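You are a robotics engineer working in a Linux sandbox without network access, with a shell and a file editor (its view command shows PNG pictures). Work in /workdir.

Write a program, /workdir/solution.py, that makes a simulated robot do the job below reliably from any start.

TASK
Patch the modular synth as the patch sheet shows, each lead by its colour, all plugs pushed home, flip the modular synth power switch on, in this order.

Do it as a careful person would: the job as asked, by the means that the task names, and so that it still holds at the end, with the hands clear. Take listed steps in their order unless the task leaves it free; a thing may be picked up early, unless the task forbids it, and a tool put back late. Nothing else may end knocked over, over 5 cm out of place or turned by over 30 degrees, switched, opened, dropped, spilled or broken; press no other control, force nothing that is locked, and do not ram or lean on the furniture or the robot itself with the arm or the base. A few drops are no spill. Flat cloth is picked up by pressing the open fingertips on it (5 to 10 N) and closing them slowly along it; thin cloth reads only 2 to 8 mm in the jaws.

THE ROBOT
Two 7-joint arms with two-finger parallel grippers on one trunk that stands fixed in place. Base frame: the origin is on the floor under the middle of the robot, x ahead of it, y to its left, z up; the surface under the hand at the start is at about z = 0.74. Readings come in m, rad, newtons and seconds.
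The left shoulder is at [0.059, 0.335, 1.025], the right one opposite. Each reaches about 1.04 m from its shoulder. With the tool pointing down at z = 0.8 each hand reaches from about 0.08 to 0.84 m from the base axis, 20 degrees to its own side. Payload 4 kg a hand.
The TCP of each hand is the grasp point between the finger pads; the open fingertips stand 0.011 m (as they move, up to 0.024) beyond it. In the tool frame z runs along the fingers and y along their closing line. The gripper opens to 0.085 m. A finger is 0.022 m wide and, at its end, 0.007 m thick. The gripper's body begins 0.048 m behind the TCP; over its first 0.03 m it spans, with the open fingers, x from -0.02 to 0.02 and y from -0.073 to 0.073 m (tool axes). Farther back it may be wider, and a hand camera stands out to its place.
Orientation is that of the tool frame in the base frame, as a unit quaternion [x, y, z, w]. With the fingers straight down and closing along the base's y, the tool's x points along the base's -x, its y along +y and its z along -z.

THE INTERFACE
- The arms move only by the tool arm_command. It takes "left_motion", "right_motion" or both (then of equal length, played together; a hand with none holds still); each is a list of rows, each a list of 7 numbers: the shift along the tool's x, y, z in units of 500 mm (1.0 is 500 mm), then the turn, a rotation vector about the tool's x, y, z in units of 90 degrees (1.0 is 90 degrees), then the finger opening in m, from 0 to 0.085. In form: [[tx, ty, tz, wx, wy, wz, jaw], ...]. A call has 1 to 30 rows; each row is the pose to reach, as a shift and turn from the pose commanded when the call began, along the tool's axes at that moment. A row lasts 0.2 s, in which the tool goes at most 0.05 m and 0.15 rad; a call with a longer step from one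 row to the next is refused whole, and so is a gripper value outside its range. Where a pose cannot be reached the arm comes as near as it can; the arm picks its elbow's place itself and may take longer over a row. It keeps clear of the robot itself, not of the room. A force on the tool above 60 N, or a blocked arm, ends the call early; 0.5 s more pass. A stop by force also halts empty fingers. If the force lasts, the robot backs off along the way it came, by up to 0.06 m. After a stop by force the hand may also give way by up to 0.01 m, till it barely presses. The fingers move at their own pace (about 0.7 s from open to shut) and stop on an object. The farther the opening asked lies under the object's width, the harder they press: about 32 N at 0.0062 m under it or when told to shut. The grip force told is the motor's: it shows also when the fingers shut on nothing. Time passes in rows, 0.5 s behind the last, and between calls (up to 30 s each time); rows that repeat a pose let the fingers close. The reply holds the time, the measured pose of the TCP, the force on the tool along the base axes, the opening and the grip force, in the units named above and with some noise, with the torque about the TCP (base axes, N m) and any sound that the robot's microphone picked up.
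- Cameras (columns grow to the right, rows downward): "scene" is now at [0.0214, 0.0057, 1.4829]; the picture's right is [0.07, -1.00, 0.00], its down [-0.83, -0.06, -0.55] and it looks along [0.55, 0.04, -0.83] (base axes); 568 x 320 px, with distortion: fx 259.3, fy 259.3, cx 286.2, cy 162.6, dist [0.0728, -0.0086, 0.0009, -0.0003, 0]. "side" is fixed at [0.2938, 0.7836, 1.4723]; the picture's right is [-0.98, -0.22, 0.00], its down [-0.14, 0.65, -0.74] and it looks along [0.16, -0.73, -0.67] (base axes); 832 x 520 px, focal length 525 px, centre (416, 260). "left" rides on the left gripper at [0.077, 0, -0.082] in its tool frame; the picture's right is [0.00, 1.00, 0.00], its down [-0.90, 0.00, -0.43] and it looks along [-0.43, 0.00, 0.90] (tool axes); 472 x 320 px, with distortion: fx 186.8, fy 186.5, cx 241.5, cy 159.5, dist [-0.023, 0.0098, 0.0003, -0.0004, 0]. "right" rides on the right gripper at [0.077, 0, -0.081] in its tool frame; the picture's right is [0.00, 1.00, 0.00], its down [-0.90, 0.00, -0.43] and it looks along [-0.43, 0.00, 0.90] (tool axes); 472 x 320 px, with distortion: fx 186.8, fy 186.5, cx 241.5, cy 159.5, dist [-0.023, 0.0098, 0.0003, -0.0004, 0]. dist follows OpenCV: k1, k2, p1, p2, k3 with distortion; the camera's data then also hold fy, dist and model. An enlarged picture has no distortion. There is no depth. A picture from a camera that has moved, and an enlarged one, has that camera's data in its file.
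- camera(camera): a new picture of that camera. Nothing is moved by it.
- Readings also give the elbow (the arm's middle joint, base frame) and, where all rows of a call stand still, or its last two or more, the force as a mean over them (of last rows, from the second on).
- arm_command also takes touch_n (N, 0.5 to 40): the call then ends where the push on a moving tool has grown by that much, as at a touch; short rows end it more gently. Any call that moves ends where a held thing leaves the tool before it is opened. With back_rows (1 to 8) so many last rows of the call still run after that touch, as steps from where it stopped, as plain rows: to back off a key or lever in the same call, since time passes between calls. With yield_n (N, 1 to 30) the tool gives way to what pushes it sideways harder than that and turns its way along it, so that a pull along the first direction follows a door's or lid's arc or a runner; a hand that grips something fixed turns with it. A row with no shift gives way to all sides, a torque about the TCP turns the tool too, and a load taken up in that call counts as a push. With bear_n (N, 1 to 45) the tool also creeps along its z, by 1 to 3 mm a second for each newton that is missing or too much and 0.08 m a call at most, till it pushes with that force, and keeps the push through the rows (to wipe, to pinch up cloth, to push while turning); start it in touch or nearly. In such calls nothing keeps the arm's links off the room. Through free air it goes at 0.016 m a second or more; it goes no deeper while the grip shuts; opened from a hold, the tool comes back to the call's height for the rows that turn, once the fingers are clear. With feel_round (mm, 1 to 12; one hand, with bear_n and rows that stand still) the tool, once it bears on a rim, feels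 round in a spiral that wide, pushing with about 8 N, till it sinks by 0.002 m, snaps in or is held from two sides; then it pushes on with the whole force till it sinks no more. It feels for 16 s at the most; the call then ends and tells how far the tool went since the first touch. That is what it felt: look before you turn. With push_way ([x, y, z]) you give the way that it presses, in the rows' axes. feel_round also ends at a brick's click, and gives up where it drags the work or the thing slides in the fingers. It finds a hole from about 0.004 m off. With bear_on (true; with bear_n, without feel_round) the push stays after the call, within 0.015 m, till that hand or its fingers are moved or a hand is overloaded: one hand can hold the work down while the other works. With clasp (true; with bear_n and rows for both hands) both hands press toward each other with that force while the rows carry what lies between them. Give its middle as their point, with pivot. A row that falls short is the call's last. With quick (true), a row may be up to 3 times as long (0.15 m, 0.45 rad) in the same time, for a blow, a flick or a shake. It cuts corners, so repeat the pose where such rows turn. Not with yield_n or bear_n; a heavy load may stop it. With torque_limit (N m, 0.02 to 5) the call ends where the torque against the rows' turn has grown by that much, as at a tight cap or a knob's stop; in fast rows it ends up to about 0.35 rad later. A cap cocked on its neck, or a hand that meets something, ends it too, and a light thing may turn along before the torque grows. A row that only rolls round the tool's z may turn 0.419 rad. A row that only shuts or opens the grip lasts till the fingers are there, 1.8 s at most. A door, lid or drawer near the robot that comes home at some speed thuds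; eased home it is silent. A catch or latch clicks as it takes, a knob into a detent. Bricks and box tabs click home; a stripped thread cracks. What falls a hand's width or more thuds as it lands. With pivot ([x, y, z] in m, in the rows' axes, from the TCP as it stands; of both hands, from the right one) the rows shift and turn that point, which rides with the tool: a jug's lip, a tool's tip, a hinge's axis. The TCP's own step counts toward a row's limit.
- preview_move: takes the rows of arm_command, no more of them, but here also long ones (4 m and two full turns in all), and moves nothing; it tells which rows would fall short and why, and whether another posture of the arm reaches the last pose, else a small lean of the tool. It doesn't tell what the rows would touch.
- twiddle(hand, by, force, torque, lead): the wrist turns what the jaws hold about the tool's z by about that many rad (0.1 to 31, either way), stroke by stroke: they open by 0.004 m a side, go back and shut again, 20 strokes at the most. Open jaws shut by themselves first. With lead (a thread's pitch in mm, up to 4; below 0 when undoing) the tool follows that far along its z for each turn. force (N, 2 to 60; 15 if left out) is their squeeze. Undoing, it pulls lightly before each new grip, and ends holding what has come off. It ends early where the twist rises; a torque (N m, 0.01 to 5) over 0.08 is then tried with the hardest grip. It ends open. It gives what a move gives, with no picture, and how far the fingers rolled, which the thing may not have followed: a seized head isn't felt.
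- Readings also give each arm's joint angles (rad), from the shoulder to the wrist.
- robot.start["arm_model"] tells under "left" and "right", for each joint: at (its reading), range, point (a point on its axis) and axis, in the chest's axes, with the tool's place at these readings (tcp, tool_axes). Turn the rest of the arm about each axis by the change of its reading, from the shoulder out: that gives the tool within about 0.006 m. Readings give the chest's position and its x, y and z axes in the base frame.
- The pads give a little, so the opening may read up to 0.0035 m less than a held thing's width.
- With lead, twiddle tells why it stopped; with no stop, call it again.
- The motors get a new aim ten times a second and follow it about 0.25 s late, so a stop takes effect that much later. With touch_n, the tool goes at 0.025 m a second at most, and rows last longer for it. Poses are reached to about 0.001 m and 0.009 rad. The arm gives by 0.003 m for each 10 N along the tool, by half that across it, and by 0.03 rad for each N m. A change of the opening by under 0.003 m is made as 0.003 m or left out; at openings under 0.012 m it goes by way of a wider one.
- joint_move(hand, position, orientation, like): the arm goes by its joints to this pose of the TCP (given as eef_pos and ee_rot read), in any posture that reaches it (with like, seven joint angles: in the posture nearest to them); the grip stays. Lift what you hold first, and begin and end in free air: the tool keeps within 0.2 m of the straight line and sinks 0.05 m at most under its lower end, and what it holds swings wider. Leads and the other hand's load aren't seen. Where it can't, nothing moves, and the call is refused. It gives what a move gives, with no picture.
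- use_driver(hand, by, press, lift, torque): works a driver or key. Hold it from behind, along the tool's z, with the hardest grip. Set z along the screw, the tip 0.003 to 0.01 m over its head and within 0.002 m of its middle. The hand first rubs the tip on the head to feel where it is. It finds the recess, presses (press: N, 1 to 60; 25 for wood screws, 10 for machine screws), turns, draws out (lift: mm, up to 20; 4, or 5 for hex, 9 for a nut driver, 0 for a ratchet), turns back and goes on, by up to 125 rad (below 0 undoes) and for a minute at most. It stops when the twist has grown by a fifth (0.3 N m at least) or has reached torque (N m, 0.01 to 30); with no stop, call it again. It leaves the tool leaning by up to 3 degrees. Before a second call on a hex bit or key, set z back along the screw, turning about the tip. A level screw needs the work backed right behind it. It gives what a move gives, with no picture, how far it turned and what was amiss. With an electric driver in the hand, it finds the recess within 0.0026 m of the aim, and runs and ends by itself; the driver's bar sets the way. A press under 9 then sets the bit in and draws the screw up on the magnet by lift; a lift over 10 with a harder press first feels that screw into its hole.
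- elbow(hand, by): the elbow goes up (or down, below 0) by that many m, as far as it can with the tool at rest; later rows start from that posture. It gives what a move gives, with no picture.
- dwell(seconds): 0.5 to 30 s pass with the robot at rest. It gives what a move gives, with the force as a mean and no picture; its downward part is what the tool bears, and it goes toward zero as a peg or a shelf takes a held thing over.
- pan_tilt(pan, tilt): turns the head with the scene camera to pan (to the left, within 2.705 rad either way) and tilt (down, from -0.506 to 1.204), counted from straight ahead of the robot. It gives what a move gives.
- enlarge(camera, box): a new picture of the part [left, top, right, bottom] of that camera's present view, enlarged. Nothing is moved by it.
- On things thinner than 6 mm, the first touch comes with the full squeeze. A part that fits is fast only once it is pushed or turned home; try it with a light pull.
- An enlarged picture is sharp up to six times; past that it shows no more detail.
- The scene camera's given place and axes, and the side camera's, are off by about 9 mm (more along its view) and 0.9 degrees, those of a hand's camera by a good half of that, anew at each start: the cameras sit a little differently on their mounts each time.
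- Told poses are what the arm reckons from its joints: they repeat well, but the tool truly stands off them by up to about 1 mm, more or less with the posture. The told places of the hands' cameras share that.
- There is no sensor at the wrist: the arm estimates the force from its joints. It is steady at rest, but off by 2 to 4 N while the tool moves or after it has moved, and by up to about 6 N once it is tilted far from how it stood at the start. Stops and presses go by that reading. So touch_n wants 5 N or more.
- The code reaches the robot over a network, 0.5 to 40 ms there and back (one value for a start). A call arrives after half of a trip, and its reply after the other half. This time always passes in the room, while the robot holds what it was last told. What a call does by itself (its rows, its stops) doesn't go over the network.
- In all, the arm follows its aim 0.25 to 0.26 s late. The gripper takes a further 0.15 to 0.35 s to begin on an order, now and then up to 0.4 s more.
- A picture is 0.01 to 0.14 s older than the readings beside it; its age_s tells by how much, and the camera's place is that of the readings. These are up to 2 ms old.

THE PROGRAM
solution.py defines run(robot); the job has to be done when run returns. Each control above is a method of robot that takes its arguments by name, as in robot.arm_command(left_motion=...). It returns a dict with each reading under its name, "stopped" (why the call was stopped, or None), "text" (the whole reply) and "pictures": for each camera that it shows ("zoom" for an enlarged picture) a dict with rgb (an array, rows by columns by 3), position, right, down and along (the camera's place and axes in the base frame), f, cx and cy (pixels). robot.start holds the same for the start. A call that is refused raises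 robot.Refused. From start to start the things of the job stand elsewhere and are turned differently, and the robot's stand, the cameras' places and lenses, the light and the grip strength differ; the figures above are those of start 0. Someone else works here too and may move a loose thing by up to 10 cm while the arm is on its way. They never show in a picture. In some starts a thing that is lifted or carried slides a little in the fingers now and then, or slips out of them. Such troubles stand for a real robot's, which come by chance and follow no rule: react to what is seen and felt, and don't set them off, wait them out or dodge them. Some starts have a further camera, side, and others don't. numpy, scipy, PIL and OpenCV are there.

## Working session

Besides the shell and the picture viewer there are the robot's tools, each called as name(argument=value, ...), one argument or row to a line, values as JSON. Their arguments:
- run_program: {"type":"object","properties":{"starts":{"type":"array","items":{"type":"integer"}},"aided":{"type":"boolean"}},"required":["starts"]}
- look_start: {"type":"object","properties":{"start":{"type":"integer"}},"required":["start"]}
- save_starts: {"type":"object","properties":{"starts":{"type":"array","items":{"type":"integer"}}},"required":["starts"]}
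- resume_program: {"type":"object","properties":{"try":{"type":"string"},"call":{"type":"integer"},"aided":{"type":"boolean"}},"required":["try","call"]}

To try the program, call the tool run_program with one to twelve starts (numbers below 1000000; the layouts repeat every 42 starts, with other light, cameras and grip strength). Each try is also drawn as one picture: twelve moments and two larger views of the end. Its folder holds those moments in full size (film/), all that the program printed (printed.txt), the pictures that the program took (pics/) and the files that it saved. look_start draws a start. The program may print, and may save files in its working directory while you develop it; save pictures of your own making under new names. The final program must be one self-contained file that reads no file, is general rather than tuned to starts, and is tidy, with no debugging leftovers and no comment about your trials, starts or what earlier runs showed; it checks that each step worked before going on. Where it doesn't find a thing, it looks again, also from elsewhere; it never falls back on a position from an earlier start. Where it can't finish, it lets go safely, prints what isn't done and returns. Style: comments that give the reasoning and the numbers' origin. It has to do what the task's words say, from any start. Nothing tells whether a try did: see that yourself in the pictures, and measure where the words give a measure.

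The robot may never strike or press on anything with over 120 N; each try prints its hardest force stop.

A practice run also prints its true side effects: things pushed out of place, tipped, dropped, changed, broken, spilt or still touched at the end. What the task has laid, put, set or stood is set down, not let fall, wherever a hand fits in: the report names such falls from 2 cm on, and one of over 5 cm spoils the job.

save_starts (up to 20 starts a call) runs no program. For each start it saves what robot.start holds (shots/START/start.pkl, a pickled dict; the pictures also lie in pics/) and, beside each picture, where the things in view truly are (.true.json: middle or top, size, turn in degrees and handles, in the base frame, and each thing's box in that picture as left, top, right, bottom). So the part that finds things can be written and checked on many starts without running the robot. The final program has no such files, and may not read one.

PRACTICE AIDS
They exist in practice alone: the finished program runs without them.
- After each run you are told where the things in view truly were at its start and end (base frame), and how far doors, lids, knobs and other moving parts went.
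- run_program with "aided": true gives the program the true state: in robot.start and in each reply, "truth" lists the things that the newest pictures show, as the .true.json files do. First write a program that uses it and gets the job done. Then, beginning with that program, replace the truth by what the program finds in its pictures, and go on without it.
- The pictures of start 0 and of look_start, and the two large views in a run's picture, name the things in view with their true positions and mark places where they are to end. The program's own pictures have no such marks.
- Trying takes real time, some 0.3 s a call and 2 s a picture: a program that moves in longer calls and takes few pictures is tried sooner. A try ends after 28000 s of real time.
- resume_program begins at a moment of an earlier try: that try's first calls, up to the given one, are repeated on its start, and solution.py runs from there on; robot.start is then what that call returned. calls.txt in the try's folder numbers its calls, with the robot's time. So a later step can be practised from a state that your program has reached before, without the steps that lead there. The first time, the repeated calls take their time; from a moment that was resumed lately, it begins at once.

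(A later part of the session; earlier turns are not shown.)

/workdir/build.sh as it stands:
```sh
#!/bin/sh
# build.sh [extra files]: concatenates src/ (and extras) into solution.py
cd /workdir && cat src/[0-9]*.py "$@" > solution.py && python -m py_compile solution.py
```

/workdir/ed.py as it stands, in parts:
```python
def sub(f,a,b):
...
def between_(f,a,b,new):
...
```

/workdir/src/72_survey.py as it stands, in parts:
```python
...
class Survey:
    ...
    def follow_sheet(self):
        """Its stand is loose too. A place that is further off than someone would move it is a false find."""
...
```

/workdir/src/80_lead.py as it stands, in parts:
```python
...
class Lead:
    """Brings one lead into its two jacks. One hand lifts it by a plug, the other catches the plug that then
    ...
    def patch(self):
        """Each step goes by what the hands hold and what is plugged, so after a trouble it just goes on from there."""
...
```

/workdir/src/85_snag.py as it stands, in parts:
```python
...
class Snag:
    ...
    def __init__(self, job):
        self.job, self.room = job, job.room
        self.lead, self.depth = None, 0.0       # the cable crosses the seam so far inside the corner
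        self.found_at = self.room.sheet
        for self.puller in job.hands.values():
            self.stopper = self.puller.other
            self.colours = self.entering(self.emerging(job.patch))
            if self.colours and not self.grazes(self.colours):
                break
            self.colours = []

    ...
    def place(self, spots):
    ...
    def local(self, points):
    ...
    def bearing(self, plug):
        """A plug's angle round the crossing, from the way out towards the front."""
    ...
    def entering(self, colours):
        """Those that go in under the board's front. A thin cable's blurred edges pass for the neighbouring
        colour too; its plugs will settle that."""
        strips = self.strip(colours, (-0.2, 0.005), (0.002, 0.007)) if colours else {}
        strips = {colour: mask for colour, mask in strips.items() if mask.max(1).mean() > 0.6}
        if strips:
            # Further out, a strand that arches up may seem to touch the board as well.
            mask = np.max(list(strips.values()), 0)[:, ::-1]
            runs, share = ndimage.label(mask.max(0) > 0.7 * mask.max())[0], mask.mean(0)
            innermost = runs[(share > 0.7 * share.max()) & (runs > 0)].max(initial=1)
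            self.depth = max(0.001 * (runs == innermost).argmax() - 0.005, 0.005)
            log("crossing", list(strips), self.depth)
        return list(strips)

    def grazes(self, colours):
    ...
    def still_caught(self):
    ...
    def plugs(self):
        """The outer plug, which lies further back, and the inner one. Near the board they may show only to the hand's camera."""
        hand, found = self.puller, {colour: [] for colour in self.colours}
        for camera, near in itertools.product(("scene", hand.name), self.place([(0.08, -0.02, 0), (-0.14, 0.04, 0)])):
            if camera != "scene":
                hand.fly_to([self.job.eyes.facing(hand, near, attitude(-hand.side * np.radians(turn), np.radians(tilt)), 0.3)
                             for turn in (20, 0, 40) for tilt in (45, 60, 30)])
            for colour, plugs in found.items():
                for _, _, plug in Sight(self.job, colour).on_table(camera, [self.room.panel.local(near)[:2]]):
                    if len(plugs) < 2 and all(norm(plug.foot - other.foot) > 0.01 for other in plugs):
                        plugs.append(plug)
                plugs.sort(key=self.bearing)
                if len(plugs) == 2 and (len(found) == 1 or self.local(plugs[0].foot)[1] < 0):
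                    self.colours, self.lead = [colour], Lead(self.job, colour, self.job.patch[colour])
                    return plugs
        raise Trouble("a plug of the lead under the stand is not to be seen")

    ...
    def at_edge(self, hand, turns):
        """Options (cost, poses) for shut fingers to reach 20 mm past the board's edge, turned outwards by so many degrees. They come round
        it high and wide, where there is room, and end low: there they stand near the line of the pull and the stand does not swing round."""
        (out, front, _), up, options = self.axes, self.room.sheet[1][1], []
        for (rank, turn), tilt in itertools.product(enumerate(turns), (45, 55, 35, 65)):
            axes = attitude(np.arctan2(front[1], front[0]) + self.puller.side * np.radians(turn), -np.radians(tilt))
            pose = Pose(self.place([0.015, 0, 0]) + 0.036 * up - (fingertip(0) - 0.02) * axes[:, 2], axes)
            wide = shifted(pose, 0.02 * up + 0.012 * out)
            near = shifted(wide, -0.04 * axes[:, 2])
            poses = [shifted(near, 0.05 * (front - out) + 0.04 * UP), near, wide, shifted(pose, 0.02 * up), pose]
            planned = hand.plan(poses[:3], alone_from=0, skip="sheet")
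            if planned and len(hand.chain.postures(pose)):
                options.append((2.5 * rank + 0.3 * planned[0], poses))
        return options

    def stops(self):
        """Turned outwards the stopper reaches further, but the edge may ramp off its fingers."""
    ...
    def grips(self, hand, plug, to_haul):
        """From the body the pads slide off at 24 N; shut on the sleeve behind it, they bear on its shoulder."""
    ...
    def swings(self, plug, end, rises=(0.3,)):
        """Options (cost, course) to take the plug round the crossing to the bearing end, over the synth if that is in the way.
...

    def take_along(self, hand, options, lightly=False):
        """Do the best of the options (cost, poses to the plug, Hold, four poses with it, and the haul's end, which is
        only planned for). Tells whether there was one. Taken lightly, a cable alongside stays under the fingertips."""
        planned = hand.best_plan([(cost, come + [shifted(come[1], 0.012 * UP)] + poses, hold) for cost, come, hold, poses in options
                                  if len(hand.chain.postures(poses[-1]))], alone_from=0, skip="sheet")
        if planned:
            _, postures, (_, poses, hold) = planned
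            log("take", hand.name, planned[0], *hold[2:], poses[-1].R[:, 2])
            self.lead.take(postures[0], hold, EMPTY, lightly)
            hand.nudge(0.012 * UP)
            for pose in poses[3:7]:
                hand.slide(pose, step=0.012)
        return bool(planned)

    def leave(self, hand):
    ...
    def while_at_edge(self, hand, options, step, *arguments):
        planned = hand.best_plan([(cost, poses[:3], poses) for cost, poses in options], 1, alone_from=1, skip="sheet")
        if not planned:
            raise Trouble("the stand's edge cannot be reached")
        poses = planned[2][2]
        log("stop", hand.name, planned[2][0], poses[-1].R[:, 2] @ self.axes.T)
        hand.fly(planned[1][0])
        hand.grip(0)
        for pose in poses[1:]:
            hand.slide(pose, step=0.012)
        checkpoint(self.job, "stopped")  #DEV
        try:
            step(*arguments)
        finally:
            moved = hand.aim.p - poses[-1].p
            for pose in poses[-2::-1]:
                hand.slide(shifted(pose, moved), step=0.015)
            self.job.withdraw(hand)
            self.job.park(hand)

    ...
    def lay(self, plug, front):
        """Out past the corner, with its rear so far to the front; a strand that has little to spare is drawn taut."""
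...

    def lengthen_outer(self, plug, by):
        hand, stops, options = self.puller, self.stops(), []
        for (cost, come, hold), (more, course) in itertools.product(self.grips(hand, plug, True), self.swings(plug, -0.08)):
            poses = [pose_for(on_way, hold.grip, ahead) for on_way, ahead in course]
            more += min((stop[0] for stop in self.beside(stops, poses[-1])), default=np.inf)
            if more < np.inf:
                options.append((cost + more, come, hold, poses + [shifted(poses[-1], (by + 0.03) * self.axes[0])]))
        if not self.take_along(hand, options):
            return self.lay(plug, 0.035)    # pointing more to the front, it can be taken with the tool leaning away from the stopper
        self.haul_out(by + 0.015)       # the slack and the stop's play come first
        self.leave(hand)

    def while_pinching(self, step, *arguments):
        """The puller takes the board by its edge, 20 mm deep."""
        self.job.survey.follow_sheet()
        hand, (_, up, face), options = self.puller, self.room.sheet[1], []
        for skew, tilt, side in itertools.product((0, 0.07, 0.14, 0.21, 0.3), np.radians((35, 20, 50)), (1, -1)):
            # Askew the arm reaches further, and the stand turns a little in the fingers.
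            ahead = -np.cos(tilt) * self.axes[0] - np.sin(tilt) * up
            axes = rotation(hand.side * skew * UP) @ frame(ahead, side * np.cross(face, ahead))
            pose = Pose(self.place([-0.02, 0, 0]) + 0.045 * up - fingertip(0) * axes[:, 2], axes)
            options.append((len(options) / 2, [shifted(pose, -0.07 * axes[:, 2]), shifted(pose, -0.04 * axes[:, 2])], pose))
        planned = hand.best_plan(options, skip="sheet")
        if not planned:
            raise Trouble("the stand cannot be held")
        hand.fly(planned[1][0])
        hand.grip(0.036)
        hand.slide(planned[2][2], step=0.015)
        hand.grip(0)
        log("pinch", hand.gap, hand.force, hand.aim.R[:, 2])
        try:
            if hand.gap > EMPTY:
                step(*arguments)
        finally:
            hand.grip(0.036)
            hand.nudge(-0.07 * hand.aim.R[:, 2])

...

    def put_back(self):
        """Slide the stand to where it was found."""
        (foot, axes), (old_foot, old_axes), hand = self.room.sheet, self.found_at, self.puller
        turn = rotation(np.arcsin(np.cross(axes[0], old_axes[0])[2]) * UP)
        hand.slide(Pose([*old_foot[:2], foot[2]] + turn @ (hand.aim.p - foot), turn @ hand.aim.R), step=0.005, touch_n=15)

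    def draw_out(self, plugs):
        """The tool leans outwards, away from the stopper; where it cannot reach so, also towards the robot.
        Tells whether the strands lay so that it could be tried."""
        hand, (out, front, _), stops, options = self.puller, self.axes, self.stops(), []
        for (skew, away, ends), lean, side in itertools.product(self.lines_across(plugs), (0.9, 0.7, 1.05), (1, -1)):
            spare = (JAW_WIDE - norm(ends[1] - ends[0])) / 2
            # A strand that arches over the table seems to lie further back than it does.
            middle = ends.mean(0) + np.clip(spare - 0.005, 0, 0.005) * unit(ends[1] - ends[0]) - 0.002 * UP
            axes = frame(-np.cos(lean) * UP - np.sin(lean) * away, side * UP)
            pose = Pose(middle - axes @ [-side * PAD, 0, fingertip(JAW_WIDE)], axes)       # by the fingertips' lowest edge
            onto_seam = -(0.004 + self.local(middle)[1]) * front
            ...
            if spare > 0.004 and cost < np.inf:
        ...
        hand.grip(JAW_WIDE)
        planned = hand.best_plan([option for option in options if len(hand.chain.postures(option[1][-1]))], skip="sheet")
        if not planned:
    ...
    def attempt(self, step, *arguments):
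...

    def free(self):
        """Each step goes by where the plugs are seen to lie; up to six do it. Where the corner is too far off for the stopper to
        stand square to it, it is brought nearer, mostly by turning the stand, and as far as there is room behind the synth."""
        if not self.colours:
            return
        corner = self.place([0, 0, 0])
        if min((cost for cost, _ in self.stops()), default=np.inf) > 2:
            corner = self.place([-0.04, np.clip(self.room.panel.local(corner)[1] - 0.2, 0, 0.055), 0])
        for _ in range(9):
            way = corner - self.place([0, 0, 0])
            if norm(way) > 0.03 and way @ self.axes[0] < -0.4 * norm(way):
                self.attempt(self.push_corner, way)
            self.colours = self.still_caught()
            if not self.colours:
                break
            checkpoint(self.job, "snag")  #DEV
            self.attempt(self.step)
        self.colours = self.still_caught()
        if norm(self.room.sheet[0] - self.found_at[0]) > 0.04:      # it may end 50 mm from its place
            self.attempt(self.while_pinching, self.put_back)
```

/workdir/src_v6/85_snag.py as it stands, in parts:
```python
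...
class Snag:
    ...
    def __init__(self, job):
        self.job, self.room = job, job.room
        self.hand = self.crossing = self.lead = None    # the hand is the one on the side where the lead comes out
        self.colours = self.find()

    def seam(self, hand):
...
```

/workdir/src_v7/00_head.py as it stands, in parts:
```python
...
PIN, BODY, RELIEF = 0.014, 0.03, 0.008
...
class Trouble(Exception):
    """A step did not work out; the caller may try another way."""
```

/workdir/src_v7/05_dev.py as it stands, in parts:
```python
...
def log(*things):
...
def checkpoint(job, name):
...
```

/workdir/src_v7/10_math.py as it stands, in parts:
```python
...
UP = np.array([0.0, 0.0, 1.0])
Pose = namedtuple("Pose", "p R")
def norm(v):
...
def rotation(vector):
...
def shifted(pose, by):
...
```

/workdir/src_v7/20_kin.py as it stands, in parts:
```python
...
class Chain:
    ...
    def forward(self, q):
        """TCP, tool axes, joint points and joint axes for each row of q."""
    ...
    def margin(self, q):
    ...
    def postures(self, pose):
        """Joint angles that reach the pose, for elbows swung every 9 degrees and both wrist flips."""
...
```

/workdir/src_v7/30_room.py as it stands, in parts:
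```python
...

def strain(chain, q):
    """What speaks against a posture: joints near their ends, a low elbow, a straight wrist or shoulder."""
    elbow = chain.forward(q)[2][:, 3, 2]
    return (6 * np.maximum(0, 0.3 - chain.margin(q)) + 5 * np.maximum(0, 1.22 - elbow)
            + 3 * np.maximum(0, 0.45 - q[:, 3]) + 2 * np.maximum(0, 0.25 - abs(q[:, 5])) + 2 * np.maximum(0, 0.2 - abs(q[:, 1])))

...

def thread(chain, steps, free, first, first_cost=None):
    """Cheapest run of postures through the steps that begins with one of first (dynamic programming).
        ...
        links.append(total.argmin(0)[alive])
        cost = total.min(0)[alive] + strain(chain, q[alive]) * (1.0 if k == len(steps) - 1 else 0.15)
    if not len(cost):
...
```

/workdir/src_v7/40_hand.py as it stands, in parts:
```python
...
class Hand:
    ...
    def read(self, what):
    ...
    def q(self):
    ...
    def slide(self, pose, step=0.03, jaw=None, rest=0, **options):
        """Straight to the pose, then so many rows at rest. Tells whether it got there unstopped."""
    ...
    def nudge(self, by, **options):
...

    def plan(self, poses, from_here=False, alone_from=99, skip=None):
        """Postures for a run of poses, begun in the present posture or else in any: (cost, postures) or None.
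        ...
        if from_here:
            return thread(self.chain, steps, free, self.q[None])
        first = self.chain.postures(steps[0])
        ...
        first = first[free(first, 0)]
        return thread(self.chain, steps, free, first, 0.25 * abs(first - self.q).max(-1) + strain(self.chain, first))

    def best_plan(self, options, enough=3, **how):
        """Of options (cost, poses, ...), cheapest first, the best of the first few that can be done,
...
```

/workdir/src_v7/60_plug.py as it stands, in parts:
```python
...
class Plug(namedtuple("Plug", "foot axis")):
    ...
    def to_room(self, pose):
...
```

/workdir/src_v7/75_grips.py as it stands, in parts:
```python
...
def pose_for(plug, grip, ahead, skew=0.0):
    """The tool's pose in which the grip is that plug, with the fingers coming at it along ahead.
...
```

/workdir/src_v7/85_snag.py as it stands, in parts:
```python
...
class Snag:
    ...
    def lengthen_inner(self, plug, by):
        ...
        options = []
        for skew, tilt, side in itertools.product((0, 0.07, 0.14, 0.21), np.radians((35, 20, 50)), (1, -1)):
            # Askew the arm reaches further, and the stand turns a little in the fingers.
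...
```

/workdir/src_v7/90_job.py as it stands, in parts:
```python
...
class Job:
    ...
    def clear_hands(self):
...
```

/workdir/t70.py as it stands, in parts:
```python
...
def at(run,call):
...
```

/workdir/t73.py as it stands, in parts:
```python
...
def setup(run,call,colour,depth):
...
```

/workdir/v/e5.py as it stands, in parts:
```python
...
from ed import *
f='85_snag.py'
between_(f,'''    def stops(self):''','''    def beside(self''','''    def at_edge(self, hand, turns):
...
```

```bash
cd /workdir; cp -r src src_v8; cat > e1.py <<'EOF'
from ed import *
# wrist load
sub('30_room.py', '''def strain(chain, q):
    """What speaks against a posture: joints near their ends, a low elbow, a straight wrist or shoulder."""
    elbow = chain.forward(q)[2][:, 3, 2]
    return (6 * np.maximum(0, 0.3 - chain.margin(q)) + 5 * np.maximum(0, 1.22 - elbow)
''', '''def strain(chain, q, load):
    """What speaks against a posture: joints near their ends, a low elbow, a straight wrist or shoulder,
    and a long lever for a heavy load in the given direction, since the wrist's joints give way at 9 N m."""
    tcp, _, joints, axes = chain.forward(q)
    lever = abs((np.cross(tcp[:, None] - joints, load) * axes).sum(-1))[:, 4:6].max(1)
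    return (6 * np.maximum(0, 0.3 - chain.margin(q)) + 5 * np.maximum(0, 1.22 - joints[:, 3, 2]) + 40 * np.maximum(0, lever - 0.22)
''')
sub('30_room.py', 'def thread(chain, steps, free, first, first_cost=None):', 'def thread(chain, steps, free, load, first, first_cost=None):')
sub('30_room.py', 'strain(chain, q[alive]) *', 'strain(chain, q[alive], load) *')
sub('40_hand.py', 'alone_from=99, skip=None):', 'alone_from=99, skip=None, load=(0, 0, 0)):')
sub('40_hand.py', 'thread(self.chain, steps, free, self.q[None])', 'thread(self.chain, steps, free, load, self.q[None])')
sub('40_hand.py', 'thread(self.chain, steps, free, first, 0.25 * abs(first - self.q).max(-1) + strain(self.chain, first))',
    'thread(self.chain, steps, free, load, first, 0.25 * abs(first - self.q).max(-1) + strain(self.chain, first, load))')
f = '85_snag.py'
sub(f, '''        self.lead, self.depth = None, 0.0       # the cable crosses the seam so far inside the corner
        self.found_at = self.room.sheet
''', '''        self.lead = None
        self.depth, self.alongside = 0.0, 0.0       # the cable touches the seam so far inside the corner, and for so long
''')
sub(f, '''            self.depth = max(0.001 * (runs == innermost).argmax() - 0.005, 0.005)
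            log("crossing", list(strips), self.depth)
''', '''            self.depth = max(0.001 * (runs == innermost).argmax() - 0.005, 0.005)
            self.alongside = max(0.001 * (runs == innermost).sum() - 0.006, 0)
            log("crossing", list(strips), self.depth, self.alongside)
''')
sub(f, '''                    self.colours, self.lead = [colour], Lead(self.job, colour, self.job.patch[colour])
''', '''                    self.colours, self.lead = [colour], Lead(self.job, colour, self.job.patch[colour])
                    self.depth += self.alongside * (self.bearing(plugs[1]) < np.pi / 2)     # it crosses at the end further from its plug
''')
sub(f, "itertools.product(enumerate(turns), (45, 55, 35, 65)):", "itertools.product(enumerate(turns), (45, 55, 35, 25, 65)):")
sub(f, '''            planned = hand.plan(poses[:3], alone_from=0, skip="sheet")
''', '''            planned = hand.plan(poses[:3], alone_from=0, skip="sheet", load=out * (hand is self.stopper))
''')
sub(f, '''        planned = hand.best_plan([(cost, poses[:3], poses) for cost, poses in options], 1, alone_from=1, skip="sheet")
''', '''        planned = hand.best_plan([(cost, poses[:3], poses) for cost, poses in options], 2,
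                                 alone_from=1, skip="sheet", load=self.axes[0] * (hand is self.stopper))
''')
sub(f, "def take_along(self, hand, options, lightly=False):", "def take_along(self, hand, options, lightly=False, load=(0, 0, 0)):")
sub(f, '''if len(hand.chain.postures(poses[-1]))], alone_from=0, skip="sheet")''', '''if len(hand.chain.postures(poses[-1]))], alone_from=0, skip="sheet", load=load)''')
sub(f, '''        if not self.take_along(hand, options):
            return self.lay(plug, 0.035)''', '''        if not self.take_along(hand, options, load=self.axes[0]):
            return self.lay(plug, 0.035)''')
sub(f, '''if len(hand.chain.postures(option[1][-1]))], skip="sheet")''', '''if len(hand.chain.postures(option[1][-1]))], skip="sheet", load=out)''')
sub(f, "(0, 0.07, 0.14, 0.21, 0.3)", "(0, 0.07, 0.14, 0.21)")
between_(f, "    def put_back(self):", "    def draw_out(self, plugs):", "")
sub(f, '''    def lengthen_outer(self, plug, by):''', '''    def tow(self, far):
        """The outer strand, led round the corner, takes that along to the front. Then it is laid straight out again."""
        hand, plug, corner, front, options = self.puller, self.plugs()[0], self.place([0, 0, 0]), self.axes[1], []
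        for (cost, come, hold), (more, course) in itertools.product(self.grips(hand, plug, False), self.swings(plug, 0.6)):
            poses = [pose_for(on_way, hold.grip, ahead) for on_way, ahead in course]
            options.append((cost + more, come, hold, poses + [shifted(poses[-1], 0.08 * front)]))
        if not self.take_along(hand, options):
            raise Trouble("the lead under the stand cannot be reached")
        for _ in range(6):
            self.job.survey.follow_sheet()
            short = far - (self.place([0, 0, 0]) - corner) @ front
            log("tow", short)
            if short < 0.01 or not hand.nudge(min(short, 0.025) * front, step=0.008):
                break
        held = hand.held.to_room(hand.pose)
        hub, turn = self.place([-self.depth, 0, 0]), rotation(hand.side * -self.bearing(held) * UP)
        for share in (1, 0.7, 0.4):
            turn = rotation(-share * hand.side * self.bearing(held) * UP)
            straight = Pose(hub + turn @ (hand.aim.p - hub - 0.008 * held.axis), turn @ hand.aim.R)
            if hand.plan([straight], from_here=True, skip="sheet"):
                hand.slide(straight, step=0.012)
                break
        self.leave(hand)

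    def lengthen_outer(self, plug, by):''')
sub(f, '''        hub, turn = self.place([-self.depth, 0, 0]), rotation(hand.side * -self.bearing(held) * UP)
''', '''        hub = self.place([-self.depth, 0, 0])
''')
s = open('src/' + f).read()
s = s[:s.index('    def free(self):')] + '''    def free(self):
        """Each step goes by where the plugs are seen to lie; up to six do it. Where the corner is too far off for the stopper
        to stand square to it, it is brought nearer: towed, if there is room behind the synth, or else pushed inwards.
        Either way the stand mostly turns, and its middle stays within the 50 mm that it may be moved."""
        if not self.colours:
            return
        room, by = self.room.panel.local(self.place([0, 0, 0]))[1] - 0.2, np.zeros(3)
        if not self.at_edge(self.stopper, (0,)):
            if room > 0.08:
                self.attempt(self.tow, 0.08)
            else:
                by = [-0.025, np.clip(room, 0, 0.04), 0]
        corner = self.place(by)
        for steps in range(10):
            way = corner - self.place([0, 0, 0])
            if norm(way) > 0.024 and way @ self.axes[0] < -0.4 * norm(way):
                self.attempt(self.push_corner, way)
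            self.colours = self.still_caught()
            if not self.colours or steps == 9:
                break
            checkpoint(self.job, "snag")  #DEV
            self.attempt(self.step)


'''
open('src/' + f, 'w').write(s)
EOF
python e1.py; cat ed.py; grep -n "strain(\|thread(" src/*.py; ./build.sh; cat t73.py; cat t66.py
```

```text
def sub(f,a,b):
    f='/workdir/src/'+f; s=open(f).read(); assert s.count(a)==1,(f,s.count(a),a); open(f,'w').write(s.replace(a,b))
def between_(f,a,b,new):
    f='/workdir/src/'+f; s=open(f).read(); i=s.index(a); j=s.index(b,i) if b else len(s); open(f,'w').write(s[:i]+new+s[j:])
src/30_room.py:113:def strain(chain, q, load):
src/30_room.py:132:def thread(chain, steps, free, load, first, first_cost=None):
src/30_room.py:157:        cost = total.min(0)[alive] + strain(chain, q[alive], load) * (1.0 if k == len(steps) - 1 else 0.15)
src/40_hand.py:156:            return thread(self.chain, steps, free, load, self.q[None])
src/40_hand.py:161:        return thread(self.chain, steps, free, load, first, 0.25 * abs(first - self.q).max(-1) + strain(self.chain, first, load))
from t70 import *
from td import snag_at
def setup(run,call,colour,depth):
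    F,j=at(run,call); S,v=snag_at(run,call,colour); j.room.sheet=S.room.sheet; j.room.berth=0
    S.job,S.room=j,j.room; S.puller,S.stopper=j.hands['left'],j.hands['right']; S.depth=depth; S.lead=Lead(j,colour,j.patch[colour])
    j.eyes.zoom=lambda *a:v
    P=[]
    for _,_,p in Sight(j,colour).on_table('scene',[j.room.panel.local(S.place([0.05,-.02,0]))[:2]]): P.append(p)
    P.sort(key=lambda p:S.local(p.foot)[1]); return F,j,S,P
if __name__=='__main__':
  for a in (('056_start3',75,'pink',.032),('056_start23',139,'pink',.088)):
    F,j,S,P=setup(*a); print(a,'corner',S.place([0,0,0]).round(3),S.axes[0].round(2))
    for p in P:
        G=S.grips(S.puller,p,True); print(' plug',S.local(p.at(-BODY)).round(3),(p.axis@S.axes.T).round(2),len(G))
        for c,come,h in sorted(G,key=lambda g:g[0])[:12]: print('    ',round(c,1),(come[1].R[:,2]@S.axes.T).round(2),(come[1].R[:,0]@S.axes.T).round(2),h.skew,h.grip.foot.round(3),round(min((s[0] for s in S.beside(S.stops(),come[1])),default=99),1))
from fake import *
import dev,time
G=Snag.free.__globals__
# layout: (run, apparent depth, outer rear (out,front), outer angle, inner rear, inner angle)
D={3:('040_start3',.036,(.04,-.035),-15,(-.255,.04),165),8:('040_start8',.015,(.15,-.09),-28,(-.11,.05),150),19:('040_start19',.04,(.17,-.135),-35,(-.08,.025),148),
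   23:('025_start23',.086,(.10,-.075),-15,(-.16,.035),160),38:('040_start38',.048,(.04,-.025),-10,(-.255,.055),168)}
def setup(s):
    run,d,o,oa,i,ia=D[s]
    st=state(run,60) if s not in(19,23) else state(run,98 if s==19 else 999)
    F=Fake(s); j=Job(F); j.room.panel=Panel(*st['panel']); foot,axes=st['sheet']; foot=foot.copy(); foot[2]=j.room.table+.005; j.room.sheet=(foot,axes)
    j.clear_hands(); j.patch={'pink':[(4,2),(5,0)]}
    Snag.entering=lambda s,c:[] if getattr(s,'done',0) else ['pink']
    S=Snag(j); S.depth=d; S.lead=Lead(j,'pink',j.patch['pink'])
    def mk(r,a):
        ax=np.array([np.cos(np.radians(a)),np.sin(np.radians(a)),0])@S.axes
        return Plug(S.place([*r,.0036])+BODY*ax,ax)
    S.P=[mk(o,oa),mk(i,ia)]; S.done=False
    return F,j,S
def take(self,posture,hold,*a):
    hand=hold.hand; hand.fly(posture,True); hand.slide(pose_for(hold.plug,hold.grip,hold.ahead,hold.skew)); hand.grip(.011); hand.held=hold.grip
    S.k=[p is hold.plug for p in S.P].index(True)
Lead.take=take
_leave=Snag.leave
def leave(self,hand):
    if hand.held is not None:
        p=hand.held.to_room(hand.pose); S.P[S.k]=Plug(np.r_[p.foot[:2],S.P[0].foot[2]],unit(p.axis*[1,1,0]))
        o=S.P[1-S.k]; over=S.tail(S.P[0])+S.tail(S.P[1])-CABLE
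        if over>0: S.P[1-S.k]=Plug(o.foot-over*o.axis,o.axis)
    else: S.done=True
    _leave(self,hand)
Snag.leave=leave
def haul(self,hand,way,far):
    t=0
    while t<far: hand.nudge(.012*way); t+=.012
    hand.nudge(-.015*way)
Snag.haul=haul
Snag.grazes=lambda s,c:False
Snag.plugs=lambda s:s.P
Snag.emerging=lambda s,c:[] if getattr(s,'done',0) else ['pink']
def lines(s,plugs):
    out,front,_=s.axes; L=[]; ys=[s.local(p.at(-BODY))[1] for p in plugs]
    for skew,x in itertools.product((0,.25,.5,.65,.8),np.arange(CLAMP,.11,.01)):
        away,m=np.cos(skew)*out+np.sin(skew)*front,s.place([x,0,0]); ac=np.cos(skew)*front-np.sin(skew)*out
        if min((p.at(-BODY)-m)@away for p in plugs)>.012: L.append((skew,away,m+np.array([[min(ys)-.012],[max(ys)+.012]])/np.cos(skew)*ac))
    return L
Snag.lines_across=lines
Sight.crowding=lambda *a:0
Hand.check_hold=lambda s:None
_g=Hand.gap; Hand.gap=property(lambda s:.008 if getattr(s,"jaw",1)==0 and s.held is None else _g.fget(s))
Survey.follow_sheet=Survey.follow_synth=lambda s:None
G['log']=lambda *a:print('  ',*[np.round(x,3) if isinstance(x,(float,np.ndarray)) else (np.round(x.foot,3),np.round(x.axis,2)) if isinstance(x,Plug) else x for x in a]) if a[0] in('take','stop','clamp','TROUBLE','pinch','plugs','shove') else None
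G['checkpoint']=lambda *a:None
Survey.zoom_on_sheet=Eyes.zoom=Eyes.look=lambda *a:None
for s in map(int,sys.argv[1:]):
    F,j,S=setup(s); print('==',s); t=time.time()
    print(j.attempt(S.free),S.done,round(time.time()-t),'s cpu',round(F.t))
```

```bash
cd /workdir; export OMP_NUM_THREADS=1; python - <<'EOF'
from ed import *
sub('85_snag.py','''                    self.depth += self.alongside * (self.bearing(plugs[1]) < np.pi / 2)     # it crosses at the end further from its plug
''','''                    if self.bearing(plugs[1]) < np.pi / 2:      # it crosses at the end further from the inner plug
                        self.depth, self.alongside = self.depth + self.alongside, 0.0
''')
EOF
./build.sh; cat > t82.py <<'EOF'
from t73 import *
for a in (('057_start3',47,'pink',.035),('057_start38',48,'purple',.047),('056_start23',139,'pink',.088),('057_start19',60,'pink',.04)):
    try: F,j,S,P=setup(*a)
    except Exception as e: print(a,e); continue
    j.clear_hands()
    print(a,'corner',S.place([0,0,0]).round(3),'v',j.room.panel.local(S.place([0,0,0])).round(3))
    for c,p in S.stops(): print('   stop',round(c,2),(p[-1].R[:,2]@S.axes.T).round(2))
    if a[0]=='057_start3':
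        hand=S.puller; plug=P[0]; front=S.axes[1]; options=[]
        print([S.local(p.at(-BODY)).round(3) for p in P])
        for (cost, come, hold), (more, course) in itertools.product(S.grips(hand, plug, False), S.swings(plug, 0.6)):
            poses = [pose_for(on_way, hold.grip, ahead) for on_way, ahead in course]
            options.append((cost + more, come, hold, poses + [shifted(poses[-1], 0.08 * front)]))
        planned = hand.best_plan([(cost, come + [shifted(come[1], 0.012 * UP)] + poses, hold) for cost, come, hold, poses in options
                                  if len(hand.chain.postures(poses[-1]))], alone_from=0, skip="sheet")
        print(len(options), planned and (planned[0],[(S.local(p.p).round(3),(p.R[:,2]@S.axes.T).round(2)) for p in planned[2][1]]))
EOF
python t82.py
```

```text
('057_start3', 47, 'pink', 0.035) corner [0.817 0.214 0.742] v [-0.246  0.319 -0.059]
   stop 5.89 [ 0.41 -0.71 -0.57]
   stop 5.84 [ 0.45 -0.78 -0.42]
[array([ 0.032, -0.036,  0.003])]
6 (np.float64(8.434771512115033), [(array([ 0.049, -0.006,  0.108]), array([-0.06, -0.29, -0.96])), (array([ 0.044, -0.032,  0.022]), array([-0.06, -0.29, -0.96])), (array([ 0.044, -0.032,  0.034]), array([-0.06, -0.29, -0.96])), (array([ 0.044, -0.008,  0.033]), array([ 0.  , -0.3 , -0.96])), (array([0.045, 0.012, 0.029]), array([ 0.  , -0.3 , -0.96])), (array([0.04 , 0.032, 0.03 ]), array([ 0.  , -0.3 , -0.96])), (array([0.031, 0.049, 0.031]), array([ 0.  , -0.3 , -0.96])), (array([0.031, 0.129, 0.031]), array([ 0.  , -0.3 , -0.96]))])
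('057_start38', 48, 'purple', 0.047) corner [0.706 0.315 0.744] v [-0.192  0.236 -0.059]
   stop 3.94 [ 0.21 -0.79 -0.57]
   stop 4.08 [ 0.23 -0.88 -0.42]
   stop 5.7 [ 0.41 -0.71 -0.57]
   stop 5.46 [ 0.45 -0.78 -0.42]
('056_start23', 139, 'pink', 0.088) corner [0.724 0.158 0.742] v [-0.123  0.205 -0.059]
   stop 0.37 [ 0.   -0.71 -0.71]
   stop 0.66 [ 0.   -0.82 -0.57]
   stop 0.4 [ 0.   -0.57 -0.82]
   stop 2.86 [ 0.18 -0.68 -0.71]
   stop 2.77 [ 0.21 -0.79 -0.57]
   stop 2.83 [ 0.15 -0.55 -0.82]
   stop 3.74 [ 0.11 -0.41 -0.91]
   stop 5.55 [ 0.35 -0.61 -0.71]
   stop 5.31 [ 0.41 -0.71 -0.57]
   stop 5.3 [ 0.29 -0.5  -0.82]
   stop 6.15 [ 0.21 -0.37 -0.91]
   stop 5.34 [ 0.45 -0.78 -0.42]
('057_start19', 60, 'pink', 0.04) corner [ 0.659 -0.011  0.742] v [-0.024  0.262 -0.059]
   stop 0.23 [ 0.   -0.71 -0.71]
   stop 0.19 [ 0.   -0.82 -0.57]
   stop 0.22 [ 0.   -0.57 -0.82]
   stop 0.21 [ 0.   -0.42 -0.91]
   stop 0.26 [ 0.   -0.91 -0.42]
   stop 2.69 [ 0.18 -0.68 -0.71]
   stop 2.72 [ 0.21 -0.79 -0.57]
   stop 2.86 [ 0.15 -0.55 -0.82]
   stop 2.68 [ 0.11 -0.41 -0.91]
   stop 2.79 [ 0.23 -0.88 -0.42]
   stop 5.2 [ 0.35 -0.61 -0.71]
   stop 5.23 [ 0.41 -0.71 -0.57]
   stop 5.29 [ 0.29 -0.5  -0.82]
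   stop 5.22 [ 0.21 -0.37 -0.91]
   stop 5.29 [ 0.45 -0.78 -0.42]
```

```bash
cd /workdir; ./build.sh; grep -c "" solution.py; grep -n "^N_LEADS\|^STATE" solution.py
```

```text
2629
57:N_LEADS = 7
58:STATE = None
```

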